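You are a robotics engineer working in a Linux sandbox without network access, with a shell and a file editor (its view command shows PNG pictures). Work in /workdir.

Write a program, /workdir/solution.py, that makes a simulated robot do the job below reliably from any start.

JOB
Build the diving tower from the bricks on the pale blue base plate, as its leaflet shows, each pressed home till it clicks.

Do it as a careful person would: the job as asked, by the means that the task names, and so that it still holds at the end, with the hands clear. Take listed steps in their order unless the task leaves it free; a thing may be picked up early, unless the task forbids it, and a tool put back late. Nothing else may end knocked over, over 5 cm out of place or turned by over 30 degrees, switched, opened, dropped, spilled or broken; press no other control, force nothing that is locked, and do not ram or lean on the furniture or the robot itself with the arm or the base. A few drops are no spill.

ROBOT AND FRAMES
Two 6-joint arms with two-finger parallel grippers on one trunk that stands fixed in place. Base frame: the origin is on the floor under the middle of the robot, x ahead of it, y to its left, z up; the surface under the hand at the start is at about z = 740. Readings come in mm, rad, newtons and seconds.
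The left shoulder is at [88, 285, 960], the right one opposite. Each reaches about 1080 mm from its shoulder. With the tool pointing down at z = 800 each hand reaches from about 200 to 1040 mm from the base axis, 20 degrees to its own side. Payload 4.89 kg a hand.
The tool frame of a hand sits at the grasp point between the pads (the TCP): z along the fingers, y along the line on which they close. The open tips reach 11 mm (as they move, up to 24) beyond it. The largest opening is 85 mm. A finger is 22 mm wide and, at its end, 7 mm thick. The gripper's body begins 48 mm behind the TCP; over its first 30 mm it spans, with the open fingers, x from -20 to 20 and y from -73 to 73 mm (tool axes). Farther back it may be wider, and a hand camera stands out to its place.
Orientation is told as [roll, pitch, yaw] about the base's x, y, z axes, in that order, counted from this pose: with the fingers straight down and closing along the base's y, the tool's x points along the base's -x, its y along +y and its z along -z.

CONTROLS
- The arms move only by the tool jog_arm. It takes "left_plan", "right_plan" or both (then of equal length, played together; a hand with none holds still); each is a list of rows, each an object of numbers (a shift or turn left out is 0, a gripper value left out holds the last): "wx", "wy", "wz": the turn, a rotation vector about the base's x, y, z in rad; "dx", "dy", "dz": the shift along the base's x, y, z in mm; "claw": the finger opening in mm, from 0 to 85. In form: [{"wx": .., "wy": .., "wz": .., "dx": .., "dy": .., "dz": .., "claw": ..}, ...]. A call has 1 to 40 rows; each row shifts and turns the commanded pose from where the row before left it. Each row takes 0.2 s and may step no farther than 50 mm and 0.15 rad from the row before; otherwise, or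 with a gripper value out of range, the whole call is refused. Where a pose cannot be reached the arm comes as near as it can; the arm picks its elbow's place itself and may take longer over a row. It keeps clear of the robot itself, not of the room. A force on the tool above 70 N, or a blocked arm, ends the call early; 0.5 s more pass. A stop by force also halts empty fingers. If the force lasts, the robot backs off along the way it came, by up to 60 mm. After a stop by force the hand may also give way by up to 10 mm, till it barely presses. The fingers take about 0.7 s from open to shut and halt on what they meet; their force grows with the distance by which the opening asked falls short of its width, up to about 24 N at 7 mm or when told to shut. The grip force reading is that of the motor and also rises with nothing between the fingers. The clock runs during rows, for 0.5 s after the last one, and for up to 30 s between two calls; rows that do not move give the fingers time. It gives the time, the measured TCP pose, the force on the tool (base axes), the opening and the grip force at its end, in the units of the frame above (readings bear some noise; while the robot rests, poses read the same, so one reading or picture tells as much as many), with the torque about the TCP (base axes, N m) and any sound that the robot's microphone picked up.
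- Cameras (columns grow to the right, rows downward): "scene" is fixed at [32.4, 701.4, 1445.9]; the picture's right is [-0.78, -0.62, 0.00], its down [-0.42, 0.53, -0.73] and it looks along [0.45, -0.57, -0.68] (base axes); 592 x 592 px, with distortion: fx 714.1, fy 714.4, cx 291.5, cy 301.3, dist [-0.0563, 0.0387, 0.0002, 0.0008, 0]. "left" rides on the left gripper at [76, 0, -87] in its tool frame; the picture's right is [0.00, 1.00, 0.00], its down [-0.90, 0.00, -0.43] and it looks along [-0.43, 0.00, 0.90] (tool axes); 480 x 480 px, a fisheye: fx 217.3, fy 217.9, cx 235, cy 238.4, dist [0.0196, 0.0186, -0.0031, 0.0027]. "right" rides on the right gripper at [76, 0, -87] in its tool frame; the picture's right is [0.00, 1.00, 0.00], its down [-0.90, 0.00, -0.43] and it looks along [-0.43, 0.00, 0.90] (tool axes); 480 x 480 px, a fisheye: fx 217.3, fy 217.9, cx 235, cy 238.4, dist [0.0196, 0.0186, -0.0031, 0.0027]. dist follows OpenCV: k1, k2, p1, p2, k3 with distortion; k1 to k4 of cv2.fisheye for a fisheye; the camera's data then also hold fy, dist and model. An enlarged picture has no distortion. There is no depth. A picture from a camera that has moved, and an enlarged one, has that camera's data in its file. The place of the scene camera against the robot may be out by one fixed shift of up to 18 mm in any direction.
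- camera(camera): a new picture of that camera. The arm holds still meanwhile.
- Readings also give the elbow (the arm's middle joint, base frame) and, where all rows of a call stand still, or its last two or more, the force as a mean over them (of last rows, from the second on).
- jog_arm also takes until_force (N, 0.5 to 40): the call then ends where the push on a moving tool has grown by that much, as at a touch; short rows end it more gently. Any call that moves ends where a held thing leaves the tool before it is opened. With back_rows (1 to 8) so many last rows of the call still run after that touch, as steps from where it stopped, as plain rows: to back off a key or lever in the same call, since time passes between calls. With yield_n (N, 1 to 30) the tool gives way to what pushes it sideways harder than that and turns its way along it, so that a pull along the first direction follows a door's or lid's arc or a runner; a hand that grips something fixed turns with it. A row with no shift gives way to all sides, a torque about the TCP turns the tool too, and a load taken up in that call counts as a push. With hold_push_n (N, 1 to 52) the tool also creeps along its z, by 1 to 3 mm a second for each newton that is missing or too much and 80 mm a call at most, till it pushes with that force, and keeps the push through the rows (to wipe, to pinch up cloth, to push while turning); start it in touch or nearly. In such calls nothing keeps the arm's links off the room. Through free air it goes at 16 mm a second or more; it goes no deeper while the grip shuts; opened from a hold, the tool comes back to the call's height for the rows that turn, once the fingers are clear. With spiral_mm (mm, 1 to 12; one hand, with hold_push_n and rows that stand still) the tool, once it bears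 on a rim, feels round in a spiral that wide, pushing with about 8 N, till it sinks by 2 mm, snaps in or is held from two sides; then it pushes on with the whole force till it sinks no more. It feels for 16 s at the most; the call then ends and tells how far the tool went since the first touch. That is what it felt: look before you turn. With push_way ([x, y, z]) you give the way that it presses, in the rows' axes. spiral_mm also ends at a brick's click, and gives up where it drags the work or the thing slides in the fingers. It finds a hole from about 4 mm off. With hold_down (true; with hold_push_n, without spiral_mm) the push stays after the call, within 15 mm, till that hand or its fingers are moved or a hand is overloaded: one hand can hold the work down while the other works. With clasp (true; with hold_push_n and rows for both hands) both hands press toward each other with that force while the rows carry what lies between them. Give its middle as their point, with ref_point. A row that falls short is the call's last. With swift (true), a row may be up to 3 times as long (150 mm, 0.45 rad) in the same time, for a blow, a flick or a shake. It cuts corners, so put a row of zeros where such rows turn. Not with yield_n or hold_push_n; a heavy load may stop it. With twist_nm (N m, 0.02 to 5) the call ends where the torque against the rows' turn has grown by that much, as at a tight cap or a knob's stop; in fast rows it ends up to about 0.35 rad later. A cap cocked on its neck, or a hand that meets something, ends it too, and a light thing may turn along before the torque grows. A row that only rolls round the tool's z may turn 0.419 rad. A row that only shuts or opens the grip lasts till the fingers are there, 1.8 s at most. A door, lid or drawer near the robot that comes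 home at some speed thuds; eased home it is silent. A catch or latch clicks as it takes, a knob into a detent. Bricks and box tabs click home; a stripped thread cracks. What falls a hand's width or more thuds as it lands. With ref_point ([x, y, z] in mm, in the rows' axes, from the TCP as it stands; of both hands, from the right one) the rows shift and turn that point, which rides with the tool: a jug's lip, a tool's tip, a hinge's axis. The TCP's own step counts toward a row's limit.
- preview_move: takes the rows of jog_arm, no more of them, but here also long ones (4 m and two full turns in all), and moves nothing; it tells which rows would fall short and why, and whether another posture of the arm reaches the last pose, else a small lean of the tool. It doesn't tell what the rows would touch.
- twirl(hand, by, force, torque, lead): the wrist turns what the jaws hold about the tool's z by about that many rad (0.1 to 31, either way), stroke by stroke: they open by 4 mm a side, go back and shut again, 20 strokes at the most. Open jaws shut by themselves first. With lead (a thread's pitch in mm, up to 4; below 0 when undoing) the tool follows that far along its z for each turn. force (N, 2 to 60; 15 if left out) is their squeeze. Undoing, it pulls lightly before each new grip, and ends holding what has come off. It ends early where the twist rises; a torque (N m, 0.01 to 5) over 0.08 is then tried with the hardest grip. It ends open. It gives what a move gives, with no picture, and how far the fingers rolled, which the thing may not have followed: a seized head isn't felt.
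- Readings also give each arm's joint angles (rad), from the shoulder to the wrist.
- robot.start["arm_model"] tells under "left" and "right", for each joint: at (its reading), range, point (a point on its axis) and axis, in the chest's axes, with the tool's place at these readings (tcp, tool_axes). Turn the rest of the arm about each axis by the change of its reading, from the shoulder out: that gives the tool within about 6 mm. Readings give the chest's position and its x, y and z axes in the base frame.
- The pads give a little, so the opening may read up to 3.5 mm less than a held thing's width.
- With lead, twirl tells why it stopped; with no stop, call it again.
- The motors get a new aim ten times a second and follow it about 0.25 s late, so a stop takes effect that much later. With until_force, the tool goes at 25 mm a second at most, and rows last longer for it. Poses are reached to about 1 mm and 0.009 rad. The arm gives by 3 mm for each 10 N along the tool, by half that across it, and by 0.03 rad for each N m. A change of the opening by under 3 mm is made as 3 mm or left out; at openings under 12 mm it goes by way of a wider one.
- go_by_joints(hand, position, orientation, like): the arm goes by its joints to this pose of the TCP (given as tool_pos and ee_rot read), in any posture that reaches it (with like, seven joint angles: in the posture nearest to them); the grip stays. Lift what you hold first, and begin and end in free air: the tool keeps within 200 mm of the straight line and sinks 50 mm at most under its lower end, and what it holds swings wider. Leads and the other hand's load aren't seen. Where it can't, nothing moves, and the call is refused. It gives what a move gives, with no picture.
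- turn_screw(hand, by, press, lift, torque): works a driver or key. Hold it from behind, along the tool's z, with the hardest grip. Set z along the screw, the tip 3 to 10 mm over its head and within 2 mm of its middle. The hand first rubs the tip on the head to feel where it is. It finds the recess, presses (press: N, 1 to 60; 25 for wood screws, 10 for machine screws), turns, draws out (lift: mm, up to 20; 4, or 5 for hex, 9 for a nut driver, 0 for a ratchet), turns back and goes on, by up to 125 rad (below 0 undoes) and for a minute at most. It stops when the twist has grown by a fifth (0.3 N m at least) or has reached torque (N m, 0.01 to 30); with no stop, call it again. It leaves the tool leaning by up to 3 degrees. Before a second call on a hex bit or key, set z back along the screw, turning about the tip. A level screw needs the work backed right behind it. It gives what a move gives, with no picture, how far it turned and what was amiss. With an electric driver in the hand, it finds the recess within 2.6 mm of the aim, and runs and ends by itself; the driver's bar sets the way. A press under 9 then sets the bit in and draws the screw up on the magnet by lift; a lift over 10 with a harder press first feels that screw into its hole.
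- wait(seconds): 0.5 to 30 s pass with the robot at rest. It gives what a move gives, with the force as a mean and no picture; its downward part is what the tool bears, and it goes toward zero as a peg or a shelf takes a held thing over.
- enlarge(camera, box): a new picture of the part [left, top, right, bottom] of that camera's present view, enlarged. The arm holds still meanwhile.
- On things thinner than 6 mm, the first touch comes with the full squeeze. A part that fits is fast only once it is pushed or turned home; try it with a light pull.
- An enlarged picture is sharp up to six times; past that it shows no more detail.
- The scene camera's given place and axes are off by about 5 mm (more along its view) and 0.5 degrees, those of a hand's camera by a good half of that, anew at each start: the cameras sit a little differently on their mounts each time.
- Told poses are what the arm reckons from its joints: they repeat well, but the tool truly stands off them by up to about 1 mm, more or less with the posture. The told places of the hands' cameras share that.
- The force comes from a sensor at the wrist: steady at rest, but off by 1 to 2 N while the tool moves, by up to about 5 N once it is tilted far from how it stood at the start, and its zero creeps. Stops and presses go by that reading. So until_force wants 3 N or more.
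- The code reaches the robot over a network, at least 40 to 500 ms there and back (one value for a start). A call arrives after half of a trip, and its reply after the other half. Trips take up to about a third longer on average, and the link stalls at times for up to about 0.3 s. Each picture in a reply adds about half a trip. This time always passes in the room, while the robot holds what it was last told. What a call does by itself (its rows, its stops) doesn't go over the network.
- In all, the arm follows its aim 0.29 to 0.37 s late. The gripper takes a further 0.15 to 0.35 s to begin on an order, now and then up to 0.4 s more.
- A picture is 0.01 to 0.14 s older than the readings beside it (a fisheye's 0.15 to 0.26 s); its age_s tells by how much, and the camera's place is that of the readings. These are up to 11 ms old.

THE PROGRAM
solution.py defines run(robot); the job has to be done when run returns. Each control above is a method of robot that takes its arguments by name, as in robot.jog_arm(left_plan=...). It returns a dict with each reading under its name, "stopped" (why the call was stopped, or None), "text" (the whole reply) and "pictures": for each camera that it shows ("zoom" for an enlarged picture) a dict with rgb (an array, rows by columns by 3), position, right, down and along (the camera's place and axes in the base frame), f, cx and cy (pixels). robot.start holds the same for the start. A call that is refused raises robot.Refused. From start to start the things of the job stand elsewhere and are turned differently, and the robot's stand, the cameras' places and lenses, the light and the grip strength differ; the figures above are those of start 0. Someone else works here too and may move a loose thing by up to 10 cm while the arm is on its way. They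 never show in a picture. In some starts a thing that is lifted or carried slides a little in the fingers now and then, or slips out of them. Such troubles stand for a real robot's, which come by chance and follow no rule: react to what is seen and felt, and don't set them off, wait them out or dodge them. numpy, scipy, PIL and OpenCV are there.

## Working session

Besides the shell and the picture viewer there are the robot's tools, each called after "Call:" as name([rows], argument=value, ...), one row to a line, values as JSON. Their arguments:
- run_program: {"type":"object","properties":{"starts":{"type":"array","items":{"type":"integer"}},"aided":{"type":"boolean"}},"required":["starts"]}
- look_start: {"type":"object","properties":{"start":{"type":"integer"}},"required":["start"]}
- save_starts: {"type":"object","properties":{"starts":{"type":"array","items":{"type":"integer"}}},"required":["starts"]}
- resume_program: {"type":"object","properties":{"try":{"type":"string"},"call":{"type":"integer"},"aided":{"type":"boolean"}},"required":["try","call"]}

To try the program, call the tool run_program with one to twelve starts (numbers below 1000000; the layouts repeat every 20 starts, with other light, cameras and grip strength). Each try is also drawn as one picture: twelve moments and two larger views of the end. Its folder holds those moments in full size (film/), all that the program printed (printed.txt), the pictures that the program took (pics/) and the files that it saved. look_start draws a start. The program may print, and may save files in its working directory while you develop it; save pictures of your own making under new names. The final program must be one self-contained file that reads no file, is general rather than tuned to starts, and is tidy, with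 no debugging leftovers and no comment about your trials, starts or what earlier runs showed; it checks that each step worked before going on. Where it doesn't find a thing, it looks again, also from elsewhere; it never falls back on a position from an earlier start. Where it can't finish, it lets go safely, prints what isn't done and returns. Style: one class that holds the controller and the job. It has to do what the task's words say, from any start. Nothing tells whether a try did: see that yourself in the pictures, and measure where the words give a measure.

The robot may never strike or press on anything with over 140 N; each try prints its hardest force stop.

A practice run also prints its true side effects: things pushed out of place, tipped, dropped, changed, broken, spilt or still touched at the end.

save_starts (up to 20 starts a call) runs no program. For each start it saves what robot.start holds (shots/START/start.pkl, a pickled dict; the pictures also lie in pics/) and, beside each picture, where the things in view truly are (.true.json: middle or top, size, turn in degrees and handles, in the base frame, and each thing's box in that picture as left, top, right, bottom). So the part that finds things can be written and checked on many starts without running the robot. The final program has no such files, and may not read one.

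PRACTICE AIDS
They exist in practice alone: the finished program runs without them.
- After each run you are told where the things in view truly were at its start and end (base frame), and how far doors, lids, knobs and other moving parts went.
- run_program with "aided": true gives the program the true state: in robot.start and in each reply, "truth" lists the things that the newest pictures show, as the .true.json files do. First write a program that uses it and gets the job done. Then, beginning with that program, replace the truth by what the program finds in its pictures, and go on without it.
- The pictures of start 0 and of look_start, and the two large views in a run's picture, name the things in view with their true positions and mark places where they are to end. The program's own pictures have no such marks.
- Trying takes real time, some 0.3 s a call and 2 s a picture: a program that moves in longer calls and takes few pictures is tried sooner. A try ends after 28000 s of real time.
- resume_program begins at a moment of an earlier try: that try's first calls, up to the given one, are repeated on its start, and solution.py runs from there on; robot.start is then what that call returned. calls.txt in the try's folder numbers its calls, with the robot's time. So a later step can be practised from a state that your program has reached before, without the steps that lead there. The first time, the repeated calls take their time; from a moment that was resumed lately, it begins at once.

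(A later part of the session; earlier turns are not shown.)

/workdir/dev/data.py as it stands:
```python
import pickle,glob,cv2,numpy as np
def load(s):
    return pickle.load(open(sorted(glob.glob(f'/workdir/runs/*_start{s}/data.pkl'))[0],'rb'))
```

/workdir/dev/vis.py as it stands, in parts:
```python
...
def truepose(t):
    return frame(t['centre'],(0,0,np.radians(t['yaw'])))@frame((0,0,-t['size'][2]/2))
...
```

View /workdir/dev/m.png

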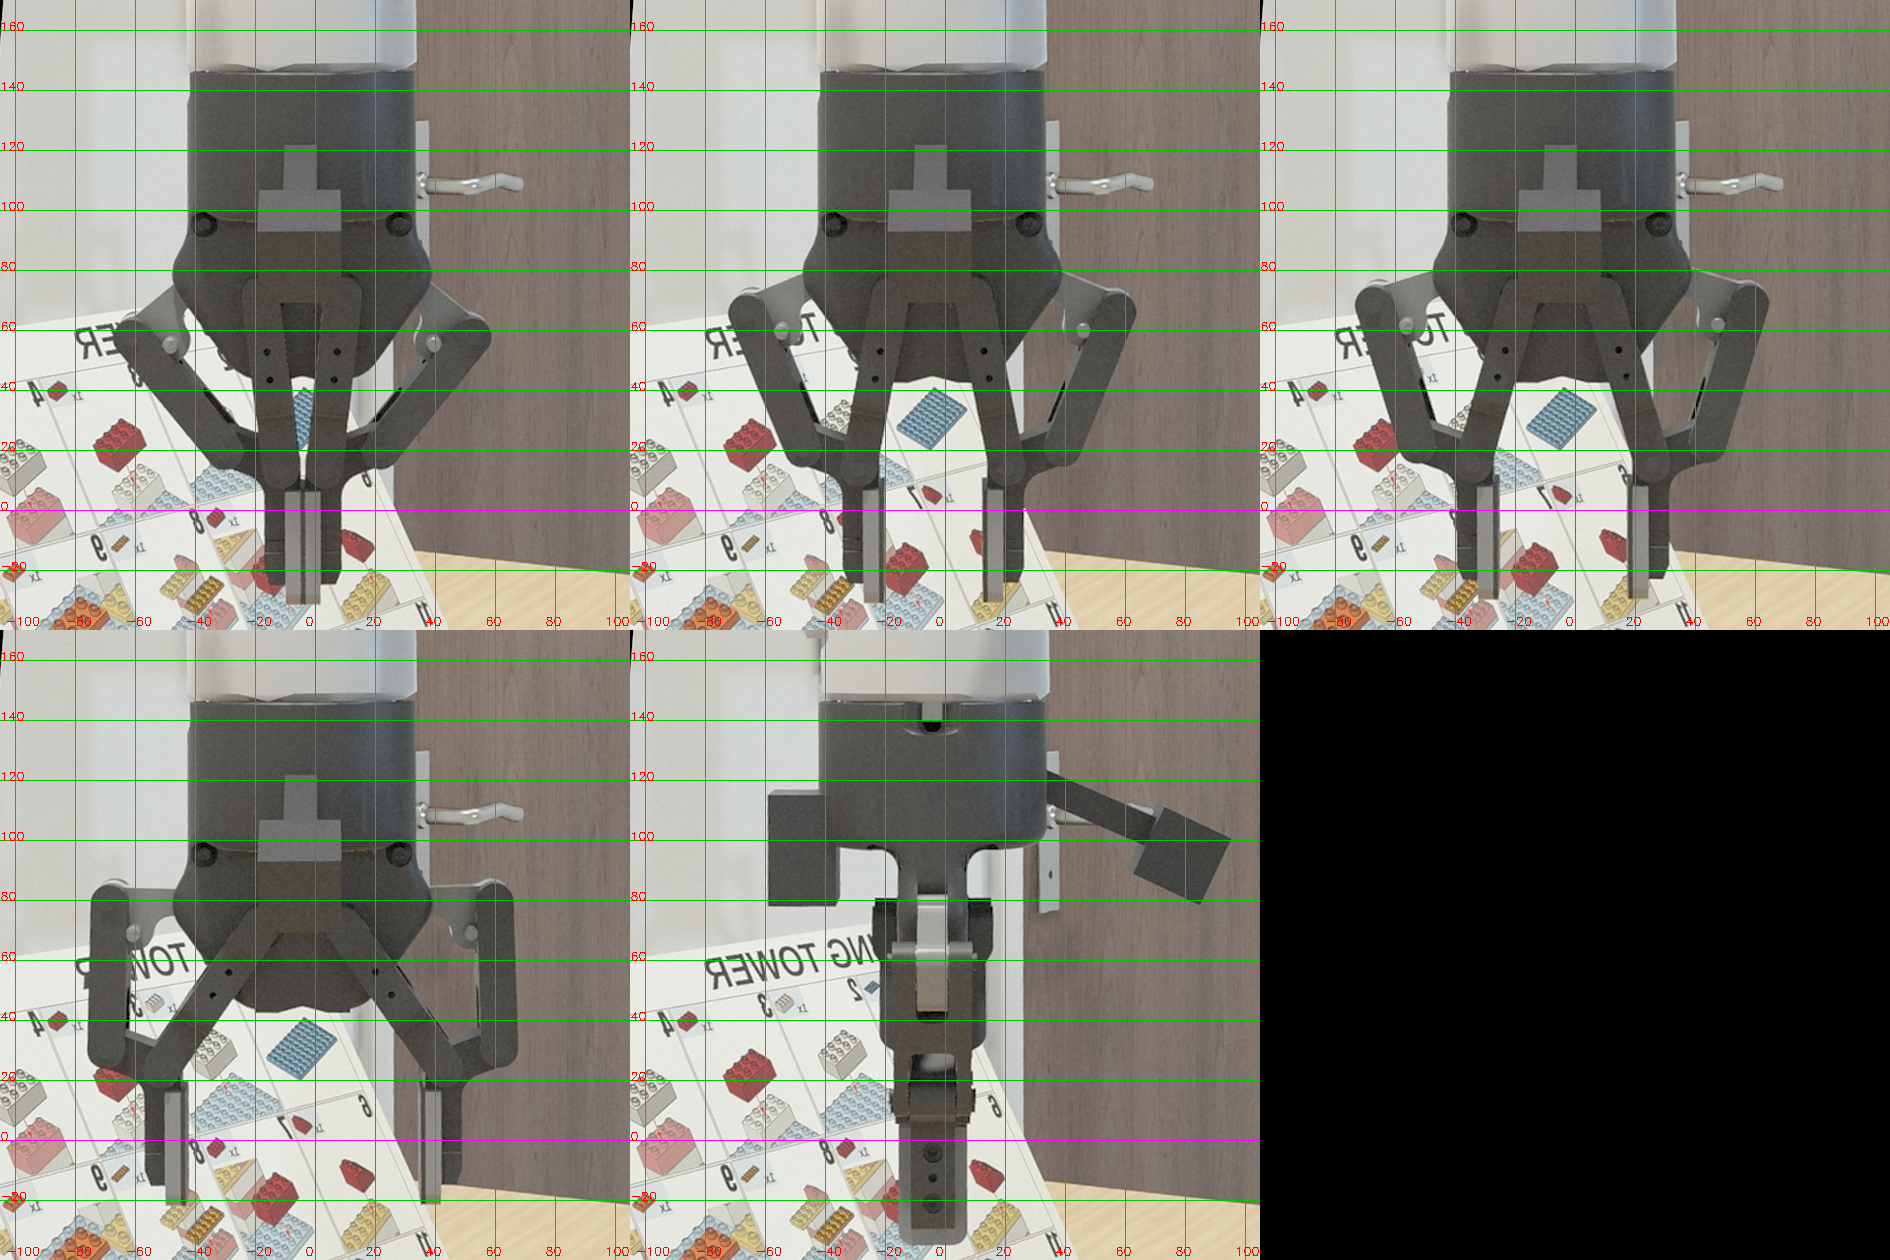

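```bash
cd /workdir/dev; cat > part1.py <<'E'
"""Builds the diving tower on the pale blue base plate, in the order of its leaflet.

Pieces are found by their studs and measured by fitting their edges in the hand cameras'
pictures. Each one is aligned with its seat by sight, pressed till it clicks and checked.

Lengths are in mm, angles in rad, poses are 4 x 4 matrices. A piece's frame sits in the middle
of its underside, with z up and x along its length (down the slope of a sloped brick). A hand's
frame sits at the TCP, with y along the line of closing and z from the fingers to the wrist.
"""
from functools import lru_cache
from itertools import product
from types import SimpleNamespace as Record

import cv2
import numpy as np
from scipy.optimize import least_squares
from scipy.sparse.csgraph import connected_components
from scipy.spatial import ConvexHull, cKDTree
from scipy.spatial.transform import Rotation

PITCH, BRICK, PLATE, STUD, SLOPE_LIP, PLAY = 16.0, 19.2, 6.4, 4.2, 7.0, 0.25
STUD_RIMS = (2.9, 4.63)
TABLE = 740.0

# Studs along, studs across, height of the body.
SHAPES = {
    "base plate": (10, 6, PLATE),
    "2x6 plate": (6, 2, PLATE),
    "2x3 plate": (3, 2, PLATE),
    "2x4 brick": (4, 2, BRICK),
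    "2x2 brick": (2, 2, BRICK),
    "slope": (2, 2, BRICK),
}

# The leaflet's steps: colour, shape, first column and first row in its view from above,
# height over the base plate, and how many of the piece's columns have studs under them.
STEPS = (
    ("white", "2x4 brick", 0, 0, 0, 4),
    ("red", "2x4 brick", 0, 0, BRICK, 4),
    ("white", "2x4 brick", 0, 0, 2 * BRICK, 4),
    ("yellow", "2x6 plate", 0, 0, 3 * BRICK, 4),
    ("red", "slope", 0, 0, 3 * BRICK + PLATE, 2),
    ("red", "2x4 brick", 0, 4, 0, 4),
    ("yellow", "2x6 plate", 0, 4, BRICK, 4),
    ("orange", "2x3 plate", 7, 4, 0, 3),
    ("green", "2x2 brick", 8, 0, 0, 2),
    ("green", "slope", 8, 0, BRICK, 2),
)
HUES = {"red": 0, "orange": 21, "yellow": 40, "green": 130, "blue": 205}


# ---------------------------------------------------------------- geometry

def frame(shift=(0, 0, 0), turn=(0, 0, 0)):
    pose = np.eye(4)
    pose[:3, :3] = Rotation.from_rotvec(turn).as_matrix()
    pose[:3, 3] = shift
    return pose


def spin(angle):
    return frame(turn=(0, 0, angle))


def apply(pose, points):
    return np.asarray(points, float) @ pose[:3, :3].T + pose[:3, 3]


def inverse(pose):
    return np.linalg.inv(pose)


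def norm(vectors):
    return np.linalg.norm(vectors, axis=-1)


def turn_between(start, end):
    return Rotation.from_matrix(end[:3, :3] @ start[:3, :3].T).as_rotvec()


def tilt_of(pose):
    return np.arccos(np.clip(pose[2, 2], -1, 1))


def heading(pose):
    return np.arctan2(pose[1, 0] - pose[0, 1], pose[0, 0] + pose[1, 1])


def wrap(angle):
    return (angle + np.pi) % (2 * np.pi) - np.pi


def prism(profile, axis, half, spacing):
    """A convex profile, drawn out by +-half along an axis: its planes and points on its edges."""
    corners = np.array([np.insert(np.array(p, float), axis, s * half) for s in (-1, 1) for p in profile])
    planes = np.unique(ConvexHull(corners).equations.round(6) + 0.0, axis=0)
    n = len(profile)
    ends = [(s + i, s + (i + 1) % n) for s in (0, n) for i in range(n)] + [(i, n + i) for i in range(n)]
    edges = []
    for a, b in corners[np.array(ends)]:
        count = int(np.ceil(norm(b - a) / spacing))
        faces = planes[np.argsort(abs(planes @ np.append((a + b) / 2, 1)))[:2], :3]
        edges += [np.r_[a + (b - a) * (k + 0.5) / count, (b - a) / norm(b - a), faces.ravel()] for k in range(count)]
    return Record(planes=planes, edges=np.array(edges), corners=corners)


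def rectangle(left, right, bottom, top):
    return [(left, bottom), (right, bottom), (right, top), (left, top)]


def moved_edges(pose, edges):
    """Rows of point, tangent and the two face normals, carried into another frame."""
    rows = (edges.reshape(-1, 4, 3) @ pose[:3, :3].T).reshape(-1, 12)
    rows[:, :3] += pose[:3, 3]
    return rows


def moved_planes(pose, solids):
    return [planes @ inverse(pose) for planes in solids]


def distance(points, solids):
    """About how far each point lies outside the nearest of some convex solids."""
    return np.min([(points @ p[:, :3].T + p[:, 3]).max(1) for p in solids] + [np.full(len(points), 1e3)], axis=0)


def hidden(points, eye, solids):
    """Which points have one of the solids between them and the eye."""
    rays = eye - points
    blocked = np.zeros(len(points), bool)
    for planes in solids:
        rate = rays @ planes[:, :3].T + 1e-9
        cross = -(points @ planes[:, :3].T + planes[:, 3] + 0.3) / rate
        blocked |= np.where(rate < 0, cross, 0).max(1).clip(0) < np.where(rate > 0, cross, 1).min(1).clip(None, 1)
    return blocked


@lru_cache(None)
def piece_model(shape):
    along, across, height = SHAPES[shape]
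    a, b = along * PITCH / 2 - PLAY, across * PITCH / 2 - PLAY
    profile = rectangle(-a, a, 0, height)
    if shape == "slope":
        profile[2:3] = [(a, SLOPE_LIP), (0, height)]
    body = prism(profile, 1, b, 1.5 if along < 10 else 2.5)
    grid = np.array(list(product(range(1 if shape == "slope" else along), range(across))))
    studs = np.c_[(grid - [(along - 1) / 2, (across - 1) / 2]) * PITCH, np.full(len(grid), height + STUD)]
    angles = np.linspace(0, 2 * np.pi, 16 if along < 10 else 10, endpoint=False)
    rims = [np.r_[stud + [r * np.cos(t), r * np.sin(t), 0], -np.sin(t), np.cos(t), 0, 0, 0, 1, 0, 0, 1]
            for stud in studs for r in STUD_RIMS for t in angles]
    low, high = studs.min(0) - STUD_RIMS[1], studs.max(0) + STUD_RIMS[1]
    crown = prism(rectangle(low[0], high[0], height, height + STUD), 1, high[1], 4)
    return Record(edges=np.vstack([body.edges, rims]), body=[body.planes], grid=grid, studs=studs,
                  corners=body.corners, size=np.array([2 * a, 2 * b, height]), centre=np.array([0, 0, height / 2]),
                  solids=[body.planes, crown.planes], skin=np.vstack([body.edges[::2, :3], crown.edges[:, :3]]))


def seat(index):
    """Where the piece of a step belongs, in the base plate's frame. Slopes fall toward column 0."""
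    _, shape, column, row, level, _ = STEPS[index]
    along, across, _ = SHAPES[shape]
    return frame(((column + along / 2 - 5) * PITCH, (3 - row - across / 2) * PITCH, PLATE + level), (0, 0, np.pi))


@lru_cache(None)
def tower_model(count):
    """The base plate with the pieces of the first so many steps on it."""
    parts = [(np.eye(4), piece_model("base plate"))] + [(seat(i), piece_model(STEPS[i][1])) for i in range(count)]
    body = [p for pose, part in parts for p in moved_planes(pose, part.body)]
    studs = np.vstack([apply(pose, part.studs) for pose, part in parts])
    return Record(edges=np.vstack([moved_edges(pose, part.edges) for pose, part in parts]), body=body,
                  studs=studs[distance(studs, body) > 1], centre=np.array([0, 0, PLATE]),
                  solids=[p for pose, part in parts for p in moved_planes(pose, part.solids)],
                  skin=np.vstack([apply(pose, part.skin) for pose, part in parts]))


def tip_reach(width):
    """How far the fingertips reach beyond the TCP at an opening."""
    return np.sqrt(57 ** 2 - (width / 2 - 5.7) ** 2) - 32.8


@lru_cache(None)
def gripper_model(width):
    y, z = width / 2, -tip_reach(width)
    elbow = (min(62 + width / 5.5, 74), 66 + width / 4)
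    fingers = [(rectangle(y, y + 7, z, z + 39), 11), (rectangle(y + 7, y + 14, z + 6.5, z + 45), 7.5),
               ([(y + 2, z + 40), (y + 28, z + 45), (y + 33, z + 50), elbow, (elbow[0] - 5, elbow[1] + 9), (9, 85)], 13),
               ([(y, z + 42), (y + 13, z + 46), (22, 85), (7, 80)], 19)]
    parts = [prism([(side * a, b) for a, b in profile], 0, half, 5) for profile, half in fingers for side in (-1, 1)]
    parts += [prism(rectangle(-15, 15, 48, 100), 1, 38, 10), prism(rectangle(-38, 55, 85, 250), 1, 38, 15),
              prism(rectangle(-100, -67, 85, 120), 1, 13, 8)]
    return Record(solids=[p.planes for p in parts], sight=[p.planes for p in parts[:-2]],
                  skin=np.vstack([p.edges[:, :3] for p in parts]), tips=np.vstack([p.corners for p in parts[:2]]))


def clearance(model, pose, obstacles):
    """The narrowest gap between a model at a pose and obstacles, given as (model, pose) pairs."""
    gap = 50.0
    for other, place in obstacles:
        if norm(place[:2, 3] - pose[:2, 3]) < 130 + abs(other.skin[:, :2]).max():
            into = inverse(place) @ pose
            gap = min(gap, distance(apply(into, model.skin), other.solids).min(),
                      distance(apply(inverse(into), other.skin), model.solids).min())
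    return gap


# ---------------------------------------------------------------- vision

def camera_pose(picture):
    pose = np.eye(4)
    pose[:3] = np.column_stack([picture[key] for key in ("right", "down", "along", "position")])
    return pose


def project(lens, camera, points):
    """The pixels at which a camera sees points."""
    seen = (points - camera[:3, 3]) @ camera[:3, :3]
    if lens.get("model") == "fisheye":
        radius = norm(seen[..., :2]) + 1e-9
        angle = np.arctan2(radius, seen[..., 2])
        scale = angle * (1 + sum(k * angle ** (2 * i + 2) for i, k in enumerate(lens["dist"]))) / radius
    else:
        scale = 1 / np.maximum(seen[..., 2], 1e-3)
    return seen[..., :2] * scale[..., None] * [lens["f"], lens.get("fy", lens["f"])] + [lens["cx"], lens["cy"]]


def gradients(rgb, blur):
    logged = np.log(cv2.GaussianBlur(rgb.astype(np.float32), (0, 0), blur) + 25)
    return cv2.Sobel(logged, -1, 1, 0, scale=1 / 8), cv2.Sobel(logged, -1, 0, 1, scale=1 / 8)


def make_view(picture, camera, blockers=()):
    """A picture made ready for measuring; blockers are the solids that may stand in the way."""
    gx, gy = gradients(picture["rgb"], 1.0)
    return Record(rgb=picture["rgb"], gx=gx, gy=gy, noise=float(np.median(norm(gx[::4, ::4]))), f=picture["f"],
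                  camera=camera, eye=camera[:3, 3], blockers=list(blockers),
                  pixels=lambda points: project(picture, camera, points))


def in_picture(view, points):
    pixels = view.pixels(points)
    return ((pixels > 3) & (pixels < np.array(view.rgb.shape[1::-1]) - 4)).all(-1)


def visible_edges(view, model, pose, blockers):
    eye = apply(inverse(pose), view.eye)
    rays = eye - model.edges[:, :3]
    rays /= norm(rays)[:, None]
    facing = np.maximum((rays * model.edges[:, 6:9]).sum(1), (rays * model.edges[:, 9:]).sum(1)) > 0.05
    keep = facing & in_picture(view, apply(pose, model.edges[:, :3]))
    edges, rays = model.edges[keep], rays[keep]
    if len(model.studs):
        tree = cKDTree(model.studs * [1, 1, 2])
        off_rim = tree.query(edges[:, :3] * [1, 1, 2])[0] > 4.7
        for step in (2, 4, 6):
            keep = ~off_rim | (tree.query((edges[:, :3] + step * rays + [0, 0, 1]) * [1, 1, 2])[0] > 5.6)
            edges, rays, off_rim = edges[keep], rays[keep], off_rim[keep]
    return edges[~hidden(edges[:, :3], eye, model.body + moved_planes(inverse(pose), view.blockers + list(blockers)))]


def find_edges(view, edges, reach):
    """For each model edge point: its normal in the picture, the way to the real edge, and that edge's quality."""
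    pixels = view.pixels(edges[:, :3])
    along = view.pixels(edges[:, :3] + 0.1 * edges[:, 3:6]) - pixels
    along /= norm(along)[:, None] + 1e-12
    normal = along[:, ::-1] * [-1, 1]
    span = int(np.ceil(2.5 * reach)) + 2
    offsets = np.arange(-span, span + 1.0)
    samples = (pixels[:, None] + offsets[:, None] * normal[:, None]).astype(np.float32)
    gx, gy = (cv2.remap(g, samples, None, cv2.INTER_LINEAR) for g in (view.gx, view.gy))
    across, aslant = (((gx * d[:, None, :1] + gy * d[:, None, 1:]) ** 2).sum(-1) for d in (normal, along))
    strength = np.sqrt(across)
    quality = (across - 2 * aslant).clip(0) / (across + (2.5 * view.noise) ** 2 + 1e-12)
    peak = (strength[:, 1:-1] >= strength[:, :-2]) & (strength[:, 1:-1] > strength[:, 2:])
    merit = peak * (quality * np.sqrt(strength) * np.exp(-0.5 * (offsets / reach) ** 2))[:, 1:-1]
    row, best = np.arange(len(edges)), merit.argmax(1) + 1
    before, at, after = strength[row, best - 1], strength[row, best], strength[row, best + 1]
    way = offsets[best] + (0.5 * (before - after) / np.minimum(before - 2 * at + after, -1e-9)).clip(-0.5, 0.5)
    return pixels, normal, way, quality[row, best] * (merit[row, best - 1] > 0)


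def fit(view, model, pose, reaches=(2, 1.5, 1.2, 1, 0.7, 0.5, 0.4, 0.3), slack=(20, 20, 20, 0.3, 0.3, 0.5), blockers=()):
    """Draws a pose onto the edges in a view. The score is the share of the model's edges that are found.

    reaches: how far to search in each round; slack: how far the pose may be off, along and about the base's axes.
    """
    first, stiffness, score = pose, 1 / np.array(slack) ** 2, 0.0
    for number, reach in enumerate(reaches):
        if number % 3 == 0:
            seen = visible_edges(view, model, pose, blockers)
        centre = apply(pose, model.centre)
        depth = (centre - view.eye) @ view.camera[:3, 2]
        if len(seen) < 30 or depth < 40:
            return Record(pose=pose, score=0.0)
        scale = view.f / depth
        spread = max(reach * scale, 1.0)
        edges = moved_edges(pose, seen)
        pixels, normal, way, quality = find_edges(view, edges, 1.5 * spread)
        by_shift = np.column_stack([((view.pixels(edges[:, :3] + 0.1 * e) - pixels) * normal).sum(1) * 10 for e in np.eye(3)])
        jacobian = np.c_[by_shift, np.cross(edges[:, :3] - centre, by_shift)]
        strayed = np.r_[centre - apply(first, model.centre), turn_between(first, pose)]
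        change = np.zeros(6)
        for width in (1, 0.7, 0.5, 0.5):
            weighted = jacobian.T * quality / (1 + ((way - jacobian @ change) / (width * spread)) ** 2) ** 2 / (3 * spread) ** 2
            change = np.linalg.solve(weighted @ jacobian + np.diag(stiffness), weighted @ way - stiffness * strayed)
        pose = frame(centre + change[:3], change[3:]) @ frame(-centre) @ pose
        score = np.mean(quality * np.exp(-0.5 * ((way - jacobian @ change) / max(0.3 * scale, 0.8)) ** 2))
    return Record(pose=pose, score=float(score))


def best_fit(view, model, guesses, enough=1.0, **options):
    best = Record(pose=None, score=-1.0)
    for guess in guesses:
        best = max(best, fit(view, model, guess, **options), key=lambda found: found.score)
        if best.score >= enough:
            break
    return best


def stud_peaks(view, height):
    """Where the view shows the rings of studs, as points on a level plane."""
    cell = 0.6
    rows, columns = view.rgb.shape[:2]
    middle = view.pixels(view.eye + view.camera[:3, 2])
    rays = np.array([[*(np.array(c) - middle) / view.f, 1] for c in product((0, columns), (0, rows))]) @ view.camera[:3, :3].T
    ground = rays[:, :2] * ((view.eye[2] - height) / np.maximum(-rays[:, 2:], 0.05))
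    low, high = view.eye[:2] + ground.min(0).clip(-450, 450), view.eye[:2] + ground.max(0).clip(-450, 450)
    xs, ys = np.arange(low[0], high[0] + 20, cell), np.arange(low[1], high[1] + 20, cell)
    plane = np.stack(np.broadcast_arrays(xs[:, None], ys[None], height), -1)
    top = cv2.remap(view.rgb, view.pixels(plane).astype(np.float32), None, cv2.INTER_LINEAR, borderMode=cv2.BORDER_REPLICATE)
    gx, gy = gradients(top, 0.7)
    xx, yy, xy = (cv2.GaussianBlur(a.sum(-1), (0, 0), 0.7) for a in (gx * gx, gy * gy, gx * gy))
    y, x = np.mgrid[-9:10, -9:10] * cell
    radius, angle = np.hypot(x, y), 2 * np.arctan2(y, x)
    ring = ((radius > 2.3) & (radius < 5)) / np.maximum(radius, 1)
    ring /= ring.sum()
    total = xx + yy + 0.02 ** 2
    response = cv2.filter2D((xx - yy) / total, -1, ring * np.cos(angle)) + cv2.filter2D(2 * xy / total, -1, ring * np.sin(angle))
    peaks = (response == cv2.dilate(response, np.ones((15, 15)))) & (response > 0.42)
    points, strength = plane[peaks], response[peaks]
    keep = in_picture(view, points) & ~hidden(points, view.eye, view.blockers)
    points, strength = points[keep], strength[keep]
    apart = norm(points[:, None] - points[None])
    echo = (strength[None] > strength[:, None]) & (apart < 10) | (strength[None] > strength[:, None] + 0.12) & (apart < 13.5)
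    return points[~echo.any(1)]


def stud_groups(view, height):
    """Studs that stand next to each other, with their places on a common grid; large groups first."""
    points = stud_peaks(view, height)
    steps = points[None, :, :2] - points[:, None, :2]
    linked = (norm(steps) > 10) & (norm(steps) < 19.5)
    labels = connected_components(linked)[1] if len(points) else np.array([])
    groups = []
    for label in set(labels):
        members = np.flatnonzero(labels == label)
        if len(members) < 2:
            continue
        links = steps[members][linked[members]]
        angle = np.angle(np.exp(4j * np.arctan2(links[:, 1], links[:, 0])).sum()) / 4
        local = steps @ spin(angle)[:2, :2]
        square = linked & (abs(local).min(-1) < 0.4 * abs(local).max(-1))
        queue = [members[square[members].sum(1).argmax()]]
        cells = {queue[0]: np.zeros(2, int)}
        for i in queue:
            for j in np.flatnonzero(square[i]):
                if j not in cells:
                    cells[j] = cells[i] + np.rint(local[i, j] / norm(local[i, j])).astype(int)
                    queue.append(j)
        if len(queue) > 1:
            groups.append(Record(points=points[queue], cells=np.array([cells[i] for i in queue]), angle=angle))
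    return sorted(groups, key=lambda group: -len(group.points))


def pose_from_studs(view, studs, points, angle):
    """The pose that puts a model's studs where they are seen, for a piece that lies about level on the table."""
    def placed(v):
        return frame(v[:3], (v[3], v[4], 0)) @ spin(v[5])

    def misfit(v):
        seen = view.pixels(apply(placed(v), studs)) - view.pixels(points)
        return np.r_[seen.ravel() * norm(points[0] - view.eye) / view.f / 0.5, (v[2] - TABLE - 4) / 4, v[3:5] / 0.15]

    start = points.mean(0) - apply(spin(angle), studs.mean(0))
    return placed(least_squares(misfit, np.r_[start[:2], TABLE + 4, 0, 0, angle], loss="soft_l1", max_nfev=12).x)


def placings(view, group, shape, turns, limit):
    """Poses at which a shape's studs cover most of a group's, with the share that they cover."""
    model, options = piece_model(shape), []
    for turn in range(turns):
        cells = np.rint(group.cells @ spin(turn * np.pi / 2)[:2, :2]).astype(int)
        size = model.grid.max(0)
        for corner in product(*(range(cells[:, k].min() - size[k], cells[:, k].max() + 1) for k in (0, 1))):
            inside = ((cells >= corner) & (cells <= size + corner)).all(1)
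            if inside.sum() >= max(2, 0.5 * len(cells), min(0.5 * len(model.grid), 8)):
                options.append((inside, model.studs[(cells[inside] - corner) @ [size[1] + 1, 1]], turn))
    options.sort(key=lambda option: -option[0].sum())
    return [(pose_from_studs(view, studs, group.points[inside], group.angle + turn * np.pi / 2), inside.mean())
            for inside, studs, turn in options[:limit] if inside.sum() >= options[0][0].sum() - 1]


def colour_of(view, model, pose):
    """The colour of a piece, judged by its most vivid part, since glare washes out the rest."""
    mask = np.zeros(view.rgb.shape[:2], np.uint8)
    top = model.corners[model.corners[:, 2] > 1] * [0.85, 0.85, 1]
    cv2.fillConvexPoly(mask, cv2.convexHull(view.pixels(apply(pose, top)).clip(-2e3, 2e3).astype(np.int32)), 1)
    samples = cv2.blur(view.rgb, (3, 3))[mask > 0][None]
    if samples.size < 60:
        return None
    hsv = cv2.cvtColor(samples, cv2.COLOR_RGB2HSV)[0].astype(float)
    vivid = hsv[:, 1] >= np.percentile(hsv[:, 1], 70)
    hue, saturation, _ = cv2.cvtColor(np.median(samples[0][vivid], axis=0).astype(np.float32)[None, None] / 255, cv2.COLOR_RGB2HSV)[0, 0]
    colour_of.last = (hue, saturation)
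    name = min(HUES, key=lambda key: abs(wrap(np.radians(hue - HUES[key]))))
    return name if saturation > (0.2 if name in ("green", "blue") else 0.4) else "white"


def rocked(pose, model, angle):
    """A pose, and the same pose tipped to each side about the studs."""
    pivot = model.studs.mean(0)
    turns = ((0, 0, 0), (0, angle, 0), (0, -angle, 0), (angle, 0, 0), (-angle, 0, 0))
    return [pose @ frame(pivot, turn) @ frame(-pivot) for turn in turns]


def recognise(view, group):
    """The piece that a group of studs belongs to, or None."""
    best, merit = None, 0.0
    for shape in list(SHAPES)[1:]:
        model = piece_model(shape)
        for guess, share in placings(view, group, shape, 4 if shape == "slope" else 2, 4):
            found = best_fit(view, model, rocked(guess, model, 0.2), enough=0.7)
            colour = colour_of(view, model, found.pose)
            if shape.endswith("plate") and colour in ("red", "orange", "yellow"):
                colour = next(step[0] for step in STEPS if step[1] == shape) if colour != "red" else colour
            wanted = any(step[:2] == (colour, shape) for step in STEPS)
            if wanted and found.score > 0.45 and found.score * (1 + share) > merit:
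                best, merit = Record(colour=colour, shape=shape, pose=found.pose, score=found.score), found.score * (1 + share)
    return best
E
cat > t1.py <<'E'
from data import *; from part1 import *; import time,sys
from vis import truepose
def shp(n):
    for k,v in (('base','base plate'),('slope','slope'),('four','2x4 brick'),('six','2x6 plate'),('three','2x3 plate'),('two-by-two','2x2 brick')):
        if k in n: return v
def hand(d):
    H=np.eye(4); H[:3,:3]=Rotation.from_euler('xyz',d['rot']).as_matrix(); H[:3,3]=d['pos']; return H
def mk(d): return make_view(d['pic'],camera_pose(d['pic']),moved_planes(hand(d),gripper_model(round(d['width'])).sight))
if __name__=='__main__':
  col={}; sc=[]; tt=[]
  for s in range(20,30):
    for i,d in enumerate(load(s)):
        if d['tag'] not in('far','near'): continue
        t=d['thing']; t0=time.time(); v=mk(d); gs=stud_groups(v,762); P=truepose(t); m=piece_model(shp(t['name']))
        c=v.pixels(apply(P,m.studs.mean(0)))
        gs=[g for g in gs if norm(v.pixels(g.points.mean(0))-c)<70]
        r=recognise(v,gs[0]) if gs else None; tt.append(time.time()-t0)
        if r is None: print(s,i,d['tag'],t['name'],'MISSED',[len(g.points) for g in gs]); continue
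        colour_of(v,m,r.pose); col.setdefault(t['name'].split()[0],[]).append(colour_of.last)
        e=apply(r.pose,(0,0,t['size'][2]/2))-t['centre']; dy=np.degrees(wrap(heading(r.pose)-heading(P))); per={'slope':360,'2x2 brick':90}.get(r.shape,180); dy=(dy+per/2)%per-per/2
        dt=np.degrees(tilt_of(r.pose))-t['tilt']; sc.append(r.score)
        if r.shape!=shp(t['name']) or r.colour not in t['name'] or norm(e)>7 or abs(dy)>3 or abs(dt)>2.5 or r.score<.6: print(s,i,d['tag'],t['name'],r.colour,r.shape,e.round(1),round(dy,1),round(dt,1),round(r.score,2))
  print(len(sc),np.percentile(sc,[0,5,50,95]).round(2),np.percentile(tt,[50,95,100]))
  for k,v in col.items(): v=np.array(v); v[:,0]=(v[:,0]+60)%360-60; print(k,v.min(0).round(2),np.median(v,0).round(2),v.max(0).round(2))
E
python3 t1.py
```

```text
22 17 far green two-by-two brick green 2x2 brick [-3.2 -3.  -0.4] 1.0 2.7 0.72
23 16 far orange two-by-three building plate orange 2x3 plate [0.8 0.3 1.6] -1.0 5.0 0.54
23 23 near red two-by-two sloped brick MISSED []
25 6 far yellow two-by-six building plate orange 2x3 plate [  1.2 -21.   -1.6] -0.1 0.6 0.73
25 28 near yellow two-by-six building plate yellow 2x6 plate [1.1 2.3 1.4] 0.2 3.4 0.59
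26 3 far yellow two-by-six building plate yellow 2x6 plate [ 4.3  0.6 -6.7] -0.2 1.8 0.76
26 8 far yellow two-by-six building plate orange 2x3 plate [ 7.5 19.7 -2.4] -0.0 0.7 0.74
26 13 far white two-by-four brick white 2x4 brick [ 3.9  0.4 -8.9] 0.1 0.3 0.9
26 14 far red two-by-four brick red 2x4 brick [ 4.1  0.7 -8.4] -0.6 0.6 0.74
26 15 far white two-by-four brick white 2x4 brick [ 4.6  0.8 -8. ] -0.4 -0.6 0.79
26 16 far red two-by-two sloped brick red slope [ 6.1  0.9 -9.2] -0.2 2.0 0.86
26 17 far green two-by-two brick green 2x2 brick [ 2.4  0.1 -2.3] -0.4 2.8 0.72
26 21 far green two-by-two sloped brick green slope [-0.4 -3.  -4. ] -0.0 3.4 0.73
26 23 near red two-by-four brick red 2x4 brick [ 3.   2.9 -8.1] -0.4 0.2 0.84
26 25 near orange two-by-three building plate orange 2x3 plate [ 3.2  2.7 -7.1] 0.1 -0.2 0.88
26 27 near white two-by-four brick white 2x4 brick [ 3.8  1.1 -8. ] 0.2 0.3 0.88
26 29 near white two-by-four brick white 2x4 brick [ 3.3  0.3 -7.1] -0.4 -0.3 0.89
26 31 near green two-by-two brick green 2x2 brick [ 2.9 -1.8 -8.2] -0.4 0.4 0.9
26 33 near red two-by-two sloped brick red slope [ 3.5  2.1 -8.1] -0.2 0.4 0.88
26 35 near yellow two-by-six building plate yellow 2x6 plate [ 4.   0.3 -6.9] -0.2 0.5 0.86
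26 43 near yellow two-by-six building plate yellow 2x6 plate [ 1.  -1.2 -5. ] 0.0 3.2 0.5
27 3 far green two-by-two brick green 2x2 brick [-1.9 -3.4 -0.1] -0.6 3.4 0.73
27 7 far white two-by-four brick white 2x4 brick [-6.3 -3.1  1.8] -0.2 0.4 0.88
27 10 far red two-by-four brick red 2x4 brick [-6.5 -3.7  1.2] 0.2 0.2 0.84
27 14 far red two-by-four brick red 2x4 brick [-0.2 -5.5 -4.6] 0.7 -0.8 0.78
27 15 far red two-by-two sloped brick red slope [ 1.1 -5.1 -6.2] -0.1 0.3 0.84
27 19 far yellow two-by-six building plate yellow 2x6 plate [-6.4 -2.9  1.5] -0.1 1.2 0.77
27 21 far green two-by-two sloped brick green slope [-6.8 -3.4  0.2] 0.5 0.3 0.9
27 39 near yellow two-by-six building plate orange 2x3 plate [-23.8 -18.4   1. ] -0.1 1.7 0.66
28 3 far red two-by-four brick red 2x4 brick [ 6.8  0.1 -4.8] 0.2 0.5 0.77
28 13 far white two-by-four brick white 2x4 brick [ 6.8 -1.  -2.8] 0.1 0.8 0.8
28 14 far yellow two-by-six building plate yellow 2x6 plate [ 6.2 -0.3 -4.7] -0.0 1.4 0.76
28 15 far red two-by-two sloped brick red slope [ 9.1  0.1 -8.4] 0.6 0.1 0.75
28 16 far green two-by-two brick green 2x2 brick [ 7.3 -0.9 -2.3] 0.3 0.2 0.69
28 23 near white two-by-four brick white 2x4 brick [ 1.1 -6.8 -4.5] 0.3 0.6 0.8
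28 25 near green two-by-two brick green 2x2 brick [ 5.7  2.9 -5.4] 0.3 0.4 0.84
28 27 near red two-by-two sloped brick red slope [ 3.6  4.6 -5.7] 0.9 -1.3 0.87
28 29 near red two-by-four brick red 2x4 brick [ 6.   1.9 -5.3] 0.2 0.3 0.82
29 14 far red two-by-two sloped brick red slope [  0.7  -0.9 -10.4] 0.1 -0.4 0.81
29 16 far green two-by-two brick green 2x2 brick [-0.7 -0.4 -9.4] -0.1 0.3 0.87
29 24 near red two-by-four brick red 2x4 brick [ 0.4  0.5 -7.4] -0.0 0.2 0.85
29 26 near white two-by-four brick white 2x4 brick [-1.2 -0.7 -7.3] -0.1 0.3 0.84
29 30 near red two-by-two sloped brick red slope [ 0.4 -0.5 -7.9] 0.3 -0.3 0.83
29 34 near green two-by-two brick green 2x2 brick [-1.2 -0.2 -7. ] -0.1 0.4 0.92
195 [0.5  0.73 0.84 0.91] [0.59042561 1.03617567 1.27872658]
red [1.17 0.7 ] [2.   0.86] [3.16 0.93]
white [30.    0.08] [39.62  0.15] [69.23  0.24]
yellow [32.34  0.79] [35.68  0.94] [39.88  0.99]
green [120.7    0.53] [131.16   0.72] [135.6    0.85]
orange [16.8   0.86] [17.84  0.93] [19.18  0.99]
```

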